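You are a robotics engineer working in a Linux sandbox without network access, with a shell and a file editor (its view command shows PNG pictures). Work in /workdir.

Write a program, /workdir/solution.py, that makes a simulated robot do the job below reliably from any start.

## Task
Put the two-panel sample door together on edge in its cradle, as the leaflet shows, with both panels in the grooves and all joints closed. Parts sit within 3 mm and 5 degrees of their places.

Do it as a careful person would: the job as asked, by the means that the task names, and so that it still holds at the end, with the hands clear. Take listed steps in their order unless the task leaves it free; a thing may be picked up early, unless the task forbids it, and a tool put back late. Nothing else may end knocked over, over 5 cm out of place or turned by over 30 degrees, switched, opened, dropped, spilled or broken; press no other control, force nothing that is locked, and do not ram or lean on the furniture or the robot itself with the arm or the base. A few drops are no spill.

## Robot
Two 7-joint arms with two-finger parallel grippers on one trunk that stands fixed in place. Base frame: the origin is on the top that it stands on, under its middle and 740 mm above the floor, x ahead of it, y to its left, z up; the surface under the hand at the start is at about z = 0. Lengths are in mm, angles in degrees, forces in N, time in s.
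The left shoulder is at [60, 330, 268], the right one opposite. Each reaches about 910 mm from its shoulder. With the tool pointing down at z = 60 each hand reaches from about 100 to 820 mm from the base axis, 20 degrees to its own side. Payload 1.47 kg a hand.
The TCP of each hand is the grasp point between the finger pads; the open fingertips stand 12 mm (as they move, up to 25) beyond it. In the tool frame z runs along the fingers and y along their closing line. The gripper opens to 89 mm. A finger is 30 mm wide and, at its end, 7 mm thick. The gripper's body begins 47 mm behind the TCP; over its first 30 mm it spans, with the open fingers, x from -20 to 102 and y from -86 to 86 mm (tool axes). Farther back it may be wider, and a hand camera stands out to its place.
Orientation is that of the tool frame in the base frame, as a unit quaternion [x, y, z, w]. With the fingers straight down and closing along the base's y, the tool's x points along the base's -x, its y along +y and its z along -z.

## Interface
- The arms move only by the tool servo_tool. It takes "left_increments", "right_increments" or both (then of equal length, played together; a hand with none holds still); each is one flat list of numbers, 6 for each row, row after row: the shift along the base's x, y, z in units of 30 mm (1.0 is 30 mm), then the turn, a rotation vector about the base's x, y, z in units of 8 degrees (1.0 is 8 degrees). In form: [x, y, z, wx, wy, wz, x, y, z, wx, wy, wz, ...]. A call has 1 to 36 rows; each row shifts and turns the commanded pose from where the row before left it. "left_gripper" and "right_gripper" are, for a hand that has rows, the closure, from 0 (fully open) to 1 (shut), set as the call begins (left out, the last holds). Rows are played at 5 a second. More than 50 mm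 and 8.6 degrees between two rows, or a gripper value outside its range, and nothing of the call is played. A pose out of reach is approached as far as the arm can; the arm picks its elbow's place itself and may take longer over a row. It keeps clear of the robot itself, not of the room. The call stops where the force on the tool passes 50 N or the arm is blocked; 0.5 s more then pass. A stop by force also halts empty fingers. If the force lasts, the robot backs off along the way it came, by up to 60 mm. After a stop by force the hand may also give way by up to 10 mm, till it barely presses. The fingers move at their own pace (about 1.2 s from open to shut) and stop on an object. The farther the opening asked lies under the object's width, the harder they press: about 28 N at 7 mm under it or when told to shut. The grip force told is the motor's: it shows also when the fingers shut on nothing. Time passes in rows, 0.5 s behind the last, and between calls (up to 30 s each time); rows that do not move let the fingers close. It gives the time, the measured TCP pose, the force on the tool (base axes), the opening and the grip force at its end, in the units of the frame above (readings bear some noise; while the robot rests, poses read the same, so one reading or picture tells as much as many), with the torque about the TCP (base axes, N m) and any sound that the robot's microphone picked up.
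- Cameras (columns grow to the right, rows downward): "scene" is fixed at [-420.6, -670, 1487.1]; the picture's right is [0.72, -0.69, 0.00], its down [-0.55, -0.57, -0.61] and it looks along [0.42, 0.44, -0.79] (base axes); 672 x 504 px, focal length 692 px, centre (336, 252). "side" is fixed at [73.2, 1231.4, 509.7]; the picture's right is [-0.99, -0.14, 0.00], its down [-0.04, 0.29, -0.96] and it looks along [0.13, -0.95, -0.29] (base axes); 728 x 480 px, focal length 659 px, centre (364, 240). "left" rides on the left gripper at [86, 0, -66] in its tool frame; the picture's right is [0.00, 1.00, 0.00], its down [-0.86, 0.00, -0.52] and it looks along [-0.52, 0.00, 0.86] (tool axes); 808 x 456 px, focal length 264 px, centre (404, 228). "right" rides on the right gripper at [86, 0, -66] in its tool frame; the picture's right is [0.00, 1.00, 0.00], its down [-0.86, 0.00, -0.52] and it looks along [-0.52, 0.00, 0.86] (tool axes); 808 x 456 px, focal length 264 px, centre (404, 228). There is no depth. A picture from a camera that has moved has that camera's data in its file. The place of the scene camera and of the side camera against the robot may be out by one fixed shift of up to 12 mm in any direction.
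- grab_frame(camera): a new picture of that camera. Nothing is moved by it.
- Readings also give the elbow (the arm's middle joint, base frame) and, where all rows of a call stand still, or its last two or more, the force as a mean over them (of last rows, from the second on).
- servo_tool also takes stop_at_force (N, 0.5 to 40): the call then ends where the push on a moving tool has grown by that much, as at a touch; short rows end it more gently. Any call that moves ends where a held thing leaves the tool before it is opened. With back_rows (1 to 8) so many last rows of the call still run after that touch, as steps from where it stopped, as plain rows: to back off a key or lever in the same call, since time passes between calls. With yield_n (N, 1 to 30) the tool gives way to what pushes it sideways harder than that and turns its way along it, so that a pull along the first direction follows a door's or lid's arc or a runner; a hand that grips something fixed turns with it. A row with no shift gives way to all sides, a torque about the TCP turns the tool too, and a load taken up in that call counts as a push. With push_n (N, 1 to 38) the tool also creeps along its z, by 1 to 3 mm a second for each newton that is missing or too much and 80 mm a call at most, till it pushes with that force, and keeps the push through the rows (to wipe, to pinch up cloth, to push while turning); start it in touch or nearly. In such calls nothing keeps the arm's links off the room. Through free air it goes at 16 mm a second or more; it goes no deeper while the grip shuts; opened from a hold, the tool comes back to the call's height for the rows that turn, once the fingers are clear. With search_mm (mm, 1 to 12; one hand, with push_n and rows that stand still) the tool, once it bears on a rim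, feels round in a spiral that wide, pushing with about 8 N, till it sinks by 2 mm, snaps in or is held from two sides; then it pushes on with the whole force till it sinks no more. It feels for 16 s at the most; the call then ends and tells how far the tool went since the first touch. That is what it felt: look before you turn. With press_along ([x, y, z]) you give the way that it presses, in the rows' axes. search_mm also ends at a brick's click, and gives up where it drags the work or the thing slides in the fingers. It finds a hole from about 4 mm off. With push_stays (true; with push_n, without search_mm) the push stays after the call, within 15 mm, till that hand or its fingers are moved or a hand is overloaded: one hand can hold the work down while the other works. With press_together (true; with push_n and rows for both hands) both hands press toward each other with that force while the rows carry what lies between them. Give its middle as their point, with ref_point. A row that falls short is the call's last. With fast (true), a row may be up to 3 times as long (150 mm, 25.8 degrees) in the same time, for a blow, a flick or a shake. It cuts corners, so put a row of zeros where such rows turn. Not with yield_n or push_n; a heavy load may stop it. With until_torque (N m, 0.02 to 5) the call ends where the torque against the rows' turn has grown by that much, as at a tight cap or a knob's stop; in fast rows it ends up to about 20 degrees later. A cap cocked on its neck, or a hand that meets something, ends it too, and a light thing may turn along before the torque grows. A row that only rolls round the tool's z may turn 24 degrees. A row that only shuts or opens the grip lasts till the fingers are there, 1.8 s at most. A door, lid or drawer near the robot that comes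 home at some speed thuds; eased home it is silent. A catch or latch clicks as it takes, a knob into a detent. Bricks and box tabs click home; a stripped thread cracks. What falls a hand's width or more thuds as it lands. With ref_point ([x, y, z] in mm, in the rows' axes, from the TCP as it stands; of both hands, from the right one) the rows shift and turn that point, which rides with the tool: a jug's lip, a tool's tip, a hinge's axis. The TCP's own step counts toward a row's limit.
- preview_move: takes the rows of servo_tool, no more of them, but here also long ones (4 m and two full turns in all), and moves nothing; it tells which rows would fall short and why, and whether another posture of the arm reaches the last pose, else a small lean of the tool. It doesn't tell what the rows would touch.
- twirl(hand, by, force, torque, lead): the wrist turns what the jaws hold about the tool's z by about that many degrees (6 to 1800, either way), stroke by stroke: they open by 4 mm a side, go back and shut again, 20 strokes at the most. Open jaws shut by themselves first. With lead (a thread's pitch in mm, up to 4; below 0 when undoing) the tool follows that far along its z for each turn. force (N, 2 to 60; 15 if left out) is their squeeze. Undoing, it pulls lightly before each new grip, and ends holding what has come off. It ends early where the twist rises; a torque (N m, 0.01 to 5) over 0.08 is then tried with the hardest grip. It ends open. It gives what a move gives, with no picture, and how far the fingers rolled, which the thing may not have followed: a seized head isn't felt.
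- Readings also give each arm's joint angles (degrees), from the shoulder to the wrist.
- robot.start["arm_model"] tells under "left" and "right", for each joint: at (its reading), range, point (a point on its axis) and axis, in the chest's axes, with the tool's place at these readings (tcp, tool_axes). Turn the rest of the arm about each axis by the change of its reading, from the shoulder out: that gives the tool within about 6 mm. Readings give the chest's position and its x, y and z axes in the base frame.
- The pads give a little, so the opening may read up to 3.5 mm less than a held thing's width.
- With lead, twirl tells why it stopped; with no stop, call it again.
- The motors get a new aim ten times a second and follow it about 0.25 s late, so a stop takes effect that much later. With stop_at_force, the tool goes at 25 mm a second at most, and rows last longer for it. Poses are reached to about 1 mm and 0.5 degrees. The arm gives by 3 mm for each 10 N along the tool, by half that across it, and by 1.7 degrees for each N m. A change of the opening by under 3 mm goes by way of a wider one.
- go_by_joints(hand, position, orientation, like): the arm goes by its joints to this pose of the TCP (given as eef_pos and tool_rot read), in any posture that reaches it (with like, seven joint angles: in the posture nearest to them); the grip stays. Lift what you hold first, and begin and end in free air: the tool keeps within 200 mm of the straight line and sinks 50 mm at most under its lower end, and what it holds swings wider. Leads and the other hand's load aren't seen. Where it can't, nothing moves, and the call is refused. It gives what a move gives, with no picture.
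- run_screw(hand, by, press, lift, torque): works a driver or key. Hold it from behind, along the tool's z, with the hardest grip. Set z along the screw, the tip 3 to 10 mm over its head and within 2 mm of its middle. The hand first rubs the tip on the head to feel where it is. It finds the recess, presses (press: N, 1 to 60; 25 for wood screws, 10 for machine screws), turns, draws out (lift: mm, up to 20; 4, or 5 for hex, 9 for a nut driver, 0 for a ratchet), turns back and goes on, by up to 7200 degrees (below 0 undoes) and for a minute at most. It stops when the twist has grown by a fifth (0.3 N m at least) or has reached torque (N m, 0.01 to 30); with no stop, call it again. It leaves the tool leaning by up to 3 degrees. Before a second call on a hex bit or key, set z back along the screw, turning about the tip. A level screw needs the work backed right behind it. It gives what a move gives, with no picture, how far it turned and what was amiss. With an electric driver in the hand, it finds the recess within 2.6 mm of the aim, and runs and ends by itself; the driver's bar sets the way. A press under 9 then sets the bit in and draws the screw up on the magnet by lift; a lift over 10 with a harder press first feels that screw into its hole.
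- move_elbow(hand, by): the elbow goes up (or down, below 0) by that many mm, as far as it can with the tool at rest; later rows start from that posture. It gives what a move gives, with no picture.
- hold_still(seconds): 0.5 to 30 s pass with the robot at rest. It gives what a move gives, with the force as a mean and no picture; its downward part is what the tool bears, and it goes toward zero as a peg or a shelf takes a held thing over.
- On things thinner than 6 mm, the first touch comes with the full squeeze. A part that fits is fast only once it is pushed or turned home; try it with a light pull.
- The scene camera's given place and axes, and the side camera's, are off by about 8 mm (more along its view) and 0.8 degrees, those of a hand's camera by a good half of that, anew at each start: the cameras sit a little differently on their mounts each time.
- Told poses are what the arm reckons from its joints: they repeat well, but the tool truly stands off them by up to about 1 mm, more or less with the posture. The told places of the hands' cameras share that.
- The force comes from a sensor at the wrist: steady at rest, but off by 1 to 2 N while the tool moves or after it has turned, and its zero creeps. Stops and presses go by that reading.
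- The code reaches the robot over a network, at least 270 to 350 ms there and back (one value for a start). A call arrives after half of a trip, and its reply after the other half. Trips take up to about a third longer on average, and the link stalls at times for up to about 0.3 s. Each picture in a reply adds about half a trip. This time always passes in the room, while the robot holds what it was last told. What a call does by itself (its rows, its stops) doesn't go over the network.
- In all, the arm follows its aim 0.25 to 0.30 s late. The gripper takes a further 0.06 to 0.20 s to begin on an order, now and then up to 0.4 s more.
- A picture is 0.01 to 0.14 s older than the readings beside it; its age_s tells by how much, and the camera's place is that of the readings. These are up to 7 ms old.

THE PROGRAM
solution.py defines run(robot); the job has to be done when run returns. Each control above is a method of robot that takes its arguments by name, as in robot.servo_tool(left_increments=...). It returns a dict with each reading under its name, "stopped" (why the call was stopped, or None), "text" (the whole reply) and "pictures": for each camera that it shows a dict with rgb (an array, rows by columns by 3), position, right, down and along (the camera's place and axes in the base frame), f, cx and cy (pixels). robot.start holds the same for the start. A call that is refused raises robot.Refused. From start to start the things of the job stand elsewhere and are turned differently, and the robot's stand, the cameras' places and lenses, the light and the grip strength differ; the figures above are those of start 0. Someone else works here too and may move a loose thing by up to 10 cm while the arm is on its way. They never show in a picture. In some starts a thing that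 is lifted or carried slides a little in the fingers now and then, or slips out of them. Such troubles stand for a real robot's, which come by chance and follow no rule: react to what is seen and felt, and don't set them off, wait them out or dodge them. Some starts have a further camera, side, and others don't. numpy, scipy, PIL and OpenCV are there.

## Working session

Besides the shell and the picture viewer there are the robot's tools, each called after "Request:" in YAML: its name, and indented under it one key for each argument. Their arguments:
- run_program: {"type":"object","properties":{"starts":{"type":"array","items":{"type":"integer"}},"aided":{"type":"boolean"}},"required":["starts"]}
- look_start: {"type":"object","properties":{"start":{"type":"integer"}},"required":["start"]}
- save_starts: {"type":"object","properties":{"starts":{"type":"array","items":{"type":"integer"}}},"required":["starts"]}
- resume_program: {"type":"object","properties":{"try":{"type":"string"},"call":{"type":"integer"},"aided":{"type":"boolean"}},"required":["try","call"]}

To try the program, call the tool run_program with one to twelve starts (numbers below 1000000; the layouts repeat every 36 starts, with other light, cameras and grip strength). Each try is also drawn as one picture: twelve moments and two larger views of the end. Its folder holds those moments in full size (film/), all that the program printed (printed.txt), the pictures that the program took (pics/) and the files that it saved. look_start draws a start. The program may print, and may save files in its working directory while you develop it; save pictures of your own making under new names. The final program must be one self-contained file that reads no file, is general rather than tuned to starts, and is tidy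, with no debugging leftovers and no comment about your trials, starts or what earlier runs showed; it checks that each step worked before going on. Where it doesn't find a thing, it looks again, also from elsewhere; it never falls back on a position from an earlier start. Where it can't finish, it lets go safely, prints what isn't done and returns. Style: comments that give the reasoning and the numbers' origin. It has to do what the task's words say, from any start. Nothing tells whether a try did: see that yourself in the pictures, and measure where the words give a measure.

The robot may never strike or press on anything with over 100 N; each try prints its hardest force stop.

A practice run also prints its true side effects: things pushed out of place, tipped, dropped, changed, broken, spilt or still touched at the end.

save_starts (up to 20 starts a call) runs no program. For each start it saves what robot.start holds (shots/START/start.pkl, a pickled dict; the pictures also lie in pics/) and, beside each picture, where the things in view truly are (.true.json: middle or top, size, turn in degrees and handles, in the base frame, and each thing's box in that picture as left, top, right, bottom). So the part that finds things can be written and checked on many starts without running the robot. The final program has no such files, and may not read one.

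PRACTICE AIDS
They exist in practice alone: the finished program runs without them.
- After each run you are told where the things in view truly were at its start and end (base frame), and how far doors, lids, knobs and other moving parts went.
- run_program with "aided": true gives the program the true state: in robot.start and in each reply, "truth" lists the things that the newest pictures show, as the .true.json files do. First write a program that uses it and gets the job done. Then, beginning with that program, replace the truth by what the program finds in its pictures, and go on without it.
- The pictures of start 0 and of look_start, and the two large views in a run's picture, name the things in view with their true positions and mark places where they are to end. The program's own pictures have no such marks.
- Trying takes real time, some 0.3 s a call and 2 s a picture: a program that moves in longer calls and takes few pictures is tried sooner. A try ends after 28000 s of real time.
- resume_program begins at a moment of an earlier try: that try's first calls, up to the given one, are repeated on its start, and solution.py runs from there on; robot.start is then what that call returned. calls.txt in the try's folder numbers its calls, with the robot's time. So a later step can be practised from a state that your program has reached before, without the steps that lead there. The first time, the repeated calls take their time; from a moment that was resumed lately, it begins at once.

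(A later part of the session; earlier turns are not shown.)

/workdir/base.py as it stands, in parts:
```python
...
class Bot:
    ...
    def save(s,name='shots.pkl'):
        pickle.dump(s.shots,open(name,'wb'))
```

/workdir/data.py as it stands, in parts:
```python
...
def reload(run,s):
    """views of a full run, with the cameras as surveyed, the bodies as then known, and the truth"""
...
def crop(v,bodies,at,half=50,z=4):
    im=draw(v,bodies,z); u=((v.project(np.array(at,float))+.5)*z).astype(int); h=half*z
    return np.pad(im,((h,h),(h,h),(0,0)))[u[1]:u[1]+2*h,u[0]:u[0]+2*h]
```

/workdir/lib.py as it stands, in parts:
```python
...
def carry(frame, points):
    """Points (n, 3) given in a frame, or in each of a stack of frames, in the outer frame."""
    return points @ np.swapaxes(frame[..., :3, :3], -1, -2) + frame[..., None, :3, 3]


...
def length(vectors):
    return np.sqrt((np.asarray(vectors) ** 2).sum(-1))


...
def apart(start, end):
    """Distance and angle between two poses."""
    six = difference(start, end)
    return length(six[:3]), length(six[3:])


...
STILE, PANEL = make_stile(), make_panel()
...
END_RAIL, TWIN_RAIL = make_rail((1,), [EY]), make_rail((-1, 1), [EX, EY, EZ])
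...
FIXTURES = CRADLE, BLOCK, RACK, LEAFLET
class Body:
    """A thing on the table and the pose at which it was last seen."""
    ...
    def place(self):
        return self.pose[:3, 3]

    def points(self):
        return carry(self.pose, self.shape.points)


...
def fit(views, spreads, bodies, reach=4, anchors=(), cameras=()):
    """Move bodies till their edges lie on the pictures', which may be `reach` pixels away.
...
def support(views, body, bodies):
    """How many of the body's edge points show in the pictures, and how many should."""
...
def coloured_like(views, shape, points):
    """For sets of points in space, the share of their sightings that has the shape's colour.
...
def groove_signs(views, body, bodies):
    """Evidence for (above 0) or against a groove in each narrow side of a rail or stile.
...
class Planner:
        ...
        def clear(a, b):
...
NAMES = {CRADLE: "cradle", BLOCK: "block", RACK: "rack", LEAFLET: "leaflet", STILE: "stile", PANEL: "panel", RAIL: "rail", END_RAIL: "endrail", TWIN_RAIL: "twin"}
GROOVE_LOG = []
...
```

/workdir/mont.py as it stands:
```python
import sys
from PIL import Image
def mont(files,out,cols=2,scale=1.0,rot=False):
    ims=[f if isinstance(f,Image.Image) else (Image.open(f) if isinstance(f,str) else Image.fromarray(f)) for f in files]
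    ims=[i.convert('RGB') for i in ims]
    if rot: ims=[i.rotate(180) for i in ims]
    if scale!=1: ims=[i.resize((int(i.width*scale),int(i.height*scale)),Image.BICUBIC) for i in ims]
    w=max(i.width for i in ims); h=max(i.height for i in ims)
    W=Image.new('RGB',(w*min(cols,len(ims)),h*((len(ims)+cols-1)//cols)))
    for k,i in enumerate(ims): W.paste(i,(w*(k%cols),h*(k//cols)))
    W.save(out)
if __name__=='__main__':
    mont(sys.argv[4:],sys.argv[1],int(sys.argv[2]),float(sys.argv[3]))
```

```bash
cd /workdir; timeout 200 python3 t2.py 32 33 34 35; for n in 0 17 26 9 4 5 20; do echo "== $n"; grep -E "NO PATH|pick |TROUBLE" meas/mock$n.txt | sed -E 's/\.[0-9]+//g; s/,//g; s/^c[0-9]+ //' | uniq | grep -B1 "NO PATH" | grep -v -E "^--|TROUBLE" | uniq | head -6 | cut -c1-130; done
```

```text
32 c[-0.1 -0.2]|0(7)|0(9) 0(9)|1(8)|0(7)|0(7) 1(7)|0(8) 1(9) 0(8) 38s
33 c[-0.7  0.3]|0(7)|0(9) 1(9)|0(7)|0(7)|1(7) 1(6)|0(8) 1(9) 1(9) 35s
34 c[-0.3 -0.5]|0(8)|1(8) 1(9)|1(7)|0(7)|1(7) 0(7)|1(7) 1(8) 1(8) 37s
35 c[-0.5  0.7]|0(7)|0(9) 1(8)|0(6)|1(7)|0(7) 1(7)|0(8) 0(8) 1(8) 37s
== 0
NO PATH left [-1 -7 30 132 5 88 76] [61 -42 98 150 4 85 128] [-75 -30 0 110 0 100 0]
NO PATH left [-1 -7 30 132 5 88 76] [41 -52 106 151 13 78 144] [-75 -30 0 110 0 100 0]
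NO PATH left [-1 -7 30 132 5 88 76] [45 -40 104 155 5 75 112] [-75 -30 0 110 0 100 0]
pick left cost 1 tcp [ 0. 0. -58] z [0. 0. 1.] width 19 43 43
NO PATH left [21 -37 1 146 1 71 -68] [-75 -30 0 110 0 100 0] [3 -33 72 149 -7 2 -56]
== 17
pick left cost 2 tcp [ 0. -2 58] z [ 0. 0 -0] width 6 30 30
NO PATH left [-50 35 113 137 -32 34 -7] [-75 -30 0 110 0 100 0] [-17 9 36 97 19 107 -4]
pick left cost 1 tcp [ 0. -41 -12] z [ 0. -0 0] width 19 43 43
NO PATH left [74 23 1 112 7 30 -18] [68 -14 -9 125 6 55 -33] [-75 -30 0 110 0 100 0]
NO PATH right [-75 -23 -0 92 -0 111 0] [-75 -30 0 110 0 100 0] [74 17 1 108 6 39 -17]
pick left cost 1 tcp [ 0. -25 -16] z [ 0. -0 0] width 19 33 43
== 26
NO PATH left [-68 -38 89 142 12 63 -140] [64 -40 100 149 -8 75 128] [-75 -30 0 110 0 100 0]
NO PATH left [-68 -38 89 142 12 63 -140] [24 -16 136 155 -34 73 120] [-75 -30 0 110 0 100 0]
NO PATH left [-68 -38 89 142 12 63 -140] [16 -40 154 144 152 -54 -44] [-75 -30 0 110 0 100 0]
NO PATH left [-68 -38 89 142 12 63 -140] [70 -45 107 161 -1 61 144] [-75 -30 0 110 0 100 0]
pick right cost 2 tcp [ 0. -9 36] z [ 0e+00 -1e-16 -1e+00] width 6 20 30
NO PATH right [66 -45 -57 144 140 -70 -55] [62 -15 -4 110 -1 84 -31] [-75 -30 0 110 0 100 0]
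== 9
NO PATH left [-38 38 102 147 -19 64 112] [33 1 125 146 -37 87 112] [-75 -30 0 110 0 100 0]
NO PATH left [-38 38 102 147 -19 64 112] [66 39 87 151 -59 105 136] [-75 -30 0 110 0 100 0]
NO PATH left [-38 38 102 147 -19 64 112] [31 -10 134 157 -37 73 136] [-75 -30 0 110 0 100 0]
NO PATH left [-38 38 102 147 -19 64 112] [23 16 135 164 -49 82 136] [-75 -30 0 110 0 100 0]
pick right cost 1 tcp [ 0. 6 16] z [ 0. -0 -0] width 19 43 43
NO PATH left [-52 34 73 145 -0 77 -100] [63 -36 74 148 10 77 -136] [-75 -30 0 110 0 100 0]
== 4
pick right cost 3 tcp [-18 0. -5] z [0 0. 0] width 45 69 69
NO PATH right [-23 8 37 117 6 99 14] [50 -41 105 148 0 71 96] [-75 -30 0 110 0 100 0]
NO PATH left [-75 -30 0 110 0 100 0] [-15 -57 119 106 3 65 144] [-75 -30 0 110 0 100 0]
NO PATH right [-75 -30 0 110 0 100 0] [24 2 130 154 -33 80 144] [-75 -30 0 110 0 100 0]
pick right cost 1 tcp [ 0. 19 36] z [ 0e+00 -1e-16 -1e+00] width 6 30 30
NO PATH left [22 29 88 111 -74 100 -52] [-75 -30 0 110 0 100 0] [19 -28 14 142 7 65 -60]
== 5
NO PATH left [-1 10 47 139 5 77 -88] [116 19 46 150 -34 89 -144] [-75 -30 0 110 0 100 0]
NO PATH left [-1 10 47 139 5 77 -88] [-5 11 141 161 -37 74 -112] [-75 -30 0 110 0 100 0]
NO PATH left [-1 10 47 139 5 77 -88] [129 33 33 149 136 -63 36] [-75 -30 0 110 0 100 0]
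pick right cost 4 tcp [19 0. 5] z [-0 0. -0] width 45 69 69
NO PATH left [-1 10 47 139 5 77 -88] [116 19 46 150 -34 89 -144] [-75 -30 0 110 0 100 0]
NO PATH left [-1 10 47 139 5 77 -88] [129 33 33 149 136 -63 36] [-75 -30 0 110 0 100 0]
== 20
pick left cost 6 tcp [19 0. -0] z [-0 0. 0 ] width 45 69 69
NO PATH left [68 1 23 161 100 -62 -18] [-8 10 -23 130 42 31 116] [-75 -30 0 110 0 100 0]
NO PATH left [68 1 23 161 100 -62 -18] [-20 8 -3 131 -1 27 132] [-75 -30 0 110 0 100 0]
NO PATH left [68 1 23 161 100 -62 -18] [68 -27 -105 140 -0 14 120] [-75 -30 0 110 0 100 0]
NO PATH left [68 1 23 161 100 -62 -18] [65 -30 -104 142 2 10 136] [-75 -30 0 110 0 100 0]
NO PATH left [68 1 23 161 100 -62 -18] [21 27 -41 108 0 55 -16] [-75 -30 0 110 0 100 0]
```

```bash
cd /workdir; cat > t8.py <<'E'
"""has_gone statistics on recorded views against the truth"""
from data import *
from multiprocessing import Pool
def one(a):
    run,s=a.split('/'); cams,views=reload(run,int(s)); out=[]
    for i,v in enumerate(views):
        if not v.truth or i<18: continue
        tcps=[np.array(v.state[h+'_eef_pos']) for h in cams if v.state[h+'_grip_force']>5]
        for p in v.bodies:
            if p.shape in FIXTURES or length(v.eye-p.place)>600 or any(length(p.points()-t).min()<45 for t in tcps): continue
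            key={STILE:'stile',PANEL:'primed'}.get(p.shape,'rail')
            T=[t for w in views[max(0,i-1):i+1][::-1] for t in (w.truth or []) if key in t['name']]
            d=min([length(t['centre']-p.place) for t in v.truth if key in t['name']]+[999]); d2=min([length(t['centre']-p.place) for t in T]+[999])
            trial=Body(p.shape,p.pose); others=[b for b in v.bodies if b is not p]
            fit([v],{trial:np.array([1,1,1,.3,.3,.3])},others,6); sh,ex=support([v],trial,others)
            pr=carry(p.pose,p.shape.probes[len(p.shape.points):]); col=coloured_like([v,v],p.shape,pr)
            if ex>50: out.append((a,i,NAMES[p.shape],round(d),round(d2),round(sh/ex,2),ex,round(apart(p.pose,trial.pose)[0],1),round(float(col),2)))
    return out
with Pool(2) as P: R=sum(P.map(one,sys.argv[1:]),[])
for nm in ('panel','stile','rail','twin'):
    x=np.array([r[5:8] for r in R if r[3]<4 and nm in r[2]]); print(nm,len(x),np.percentile(x[:,0],(0,2,10,50)),np.percentile(x[:,2],(50,90,98,100)))
for r in R:
    if (r[3]>=4 and (r[4]>=4 and r[5]<.6 or r[5]<.5)) or (r[3]<4 and (r[5]<.4 or r[7]>4)): print(*r)
E
python3 t8.py 014/11 014/12 014/3 012/12
```

```text
panel 188 [0.47 0.55 0.63 0.84] [0.6  1.6  2.13 2.6 ]
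stile 425 [0.59 0.73 0.85 0.96] [0.7 1.4 1.7 2.2]
rail 346 [0.54 0.7  0.8  0.91] [0.9 1.6 2.  2.4]
twin 178 [0.45 0.69 0.78 0.89] [0.9  1.8  2.35 2.5 ]
014/11 111 stile 67 67 0.57 60 0.6 0.0
014/11 113 stile 67 67 0.02 59 0.1 1.0
014/11 119 stile 411 411 0.1 220 0.1 1.0
014/11 120 stile 411 411 0.06 161 0.2 0.0
014/12 73 endrail 100 1 0.12 107 0.9 0.0
014/3 22 rail 76 0 0.02 217 0.2 0.0
014/3 23 rail 76 76 0.14 217 2.1 0.0
```

```bash
cd /workdir; cat > t9.py <<'E'
"""groove evidence on recorded views, by the sides as the run classified them"""
from data import *
import lib
R=[]
for a in sys.argv[1:]:
    run,s=a.split('/'); cams,views=reload(run,int(s))
    for i,v in enumerate(views):
        for p in v.bodies:
            if p.shape in (END_RAIL,TWIN_RAIL) and length(v.eye-p.place)<450:
                o=[b for b in v.bodies if b is not p]; fit([v],{p:np.array([1,1,1,.3,.3,.3])},o,4); sh,ex=support([v],p,o)
                if sh<.5*ex: continue
                lib.GROOVE_LOG.clear(); groove_signs([v],p,v.bodies)
                for side,br,un,prof,rows in lib.GROOVE_LOG: R.append((a,i,p.shape is TWIN_RAIL or side==1,p.place[2]>100,br,un,prof,rows))
for up in (0,1):
    for g in (0,1):
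        x=[r[5] for r in R if r[2]==g and r[3]==up and r[4]>6]; print('upright',up,'groove',g,len(x),np.percentile(x,(0,5,25,50,75,95,100)))
for r in R:
    if r[4]>6 and (r[5]<.22 if r[2] else r[5]>.17): print(r[0],r[1],r[2],r[3],'%.0f %.2f'%r[4:6],r[6].round().astype(int),'%.1f'%r[7])
E
python3 t9.py 014/11 014/12 014/3 012/12 012/8
```

```text
upright 0 groove 0 30 [0.05 0.06 0.08 0.1  0.12 0.63 1.01]
upright 0 groove 1 44 [0.21 0.45 0.69 0.79 0.92 1.08 1.21]
upright 1 groove 0 38 [0.05 0.05 0.08 0.08 0.1  0.11 0.12]
upright 1 groove 1 103 [0.39 0.77 0.98 1.1  1.22 1.32 1.45]
014/3 78 False False 12 0.96 [82 67 30 25 27 34 54 55 51] 0.6
014/3 85 False False 12 1.01 [77 63 28 23 25 30 50 54 49] 0.6
014/3 86 True False 12 0.21 [81 79 76 73 71 68 65 68 81] 1.0
012/8 31 False False 27 0.22 [99 90 77 80 80 79 82 88 87] 0.3
```

```bash
cd /workdir; cat > x.py <<'E'
from data import *
import lib
cams,views=reload('014',3); B=views[86].bodies; p=[b for b in B if b.shape is END_RAIL and b.place[2]<40][0]; ims=[]
for i in range(67,87):
    lib.GROOVE_LOG.clear(); groove_signs([views[i]],p,B)
    for side,br,un,prof,rows in lib.GROOVE_LOG:
        print(i,side,'%.0f %.2f'%(br,un),prof.round().astype(int),'%.1f'%rows)
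        if br>8 and len(ims)<4: ims.append(crop(views[i],[p],p.place,half=110,z=2))
Image.fromarray(np.hstack(ims)).save('v/a.png')
E
python3 x.py; cat >> t9.py <<'E'
print('low-contrast grooves'); [print(r[0],r[1],'%.0f %.2f'%r[4:6],r[6].round().astype(int)) for r in sorted([r for r in R if r[2] and r[4]>6],key=lambda r:r[5])[:9]]
E
python3 t9.py 014/11 014/12 014/3 012/12 012/8 | tail -10
```

```text
72 1 12 0.36 [60 57 55 52 49 46 44 51 64] 1.0
73 0 12 0.96 [84 70 31 26 28 33 51 55 51] 0.6
74 1 12 0.30 [65 62 59 56 53 50 47 52 64] 1.0
75 0 12 0.96 [78 62 28 25 26 32 51 51 47] 0.6
76 1 12 0.28 [67 63 60 57 54 51 49 53 64] 1.0
77 0 12 0.98 [83 67 29 26 27 34 54 54 51] 0.6
78 0 12 0.96 [82 66 29 25 27 34 54 54 51] 0.6
79 1 12 0.29 [73 69 65 62 59 56 53 58 71] 1.0
85 0 12 1.03 [75 52 24 24 26 36 54 51 48] 0.6
86 1 12 0.17 [81 79 77 74 71 68 66 66 77] 1.0
low-contrast grooves
014/3 86 12 0.21 [81 79 76 73 71 68 65 68 81]
014/3 79 12 0.27 [73 69 65 63 60 56 53 56 69]
012/8 56 10 0.39 [186 171 159 147 140 137 131 189 196]
014/12 42 8 0.43 [71 62 49 48 48 51 62 55 50]
014/12 32 9 0.54 [64 69 72 57 55 50 50 76 91]
012/8 68 9 0.54 [137 130  91  82  88  90 101 144 153]
012/8 38 8 0.55 [109  88  71  74  72  73 104  84  83]
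014/3 64 10 0.58 [77 81 71 53 51 50 58 89 96]
014/3 48 12 0.59 [124 137 140 100  88  86  93 139 164]
```

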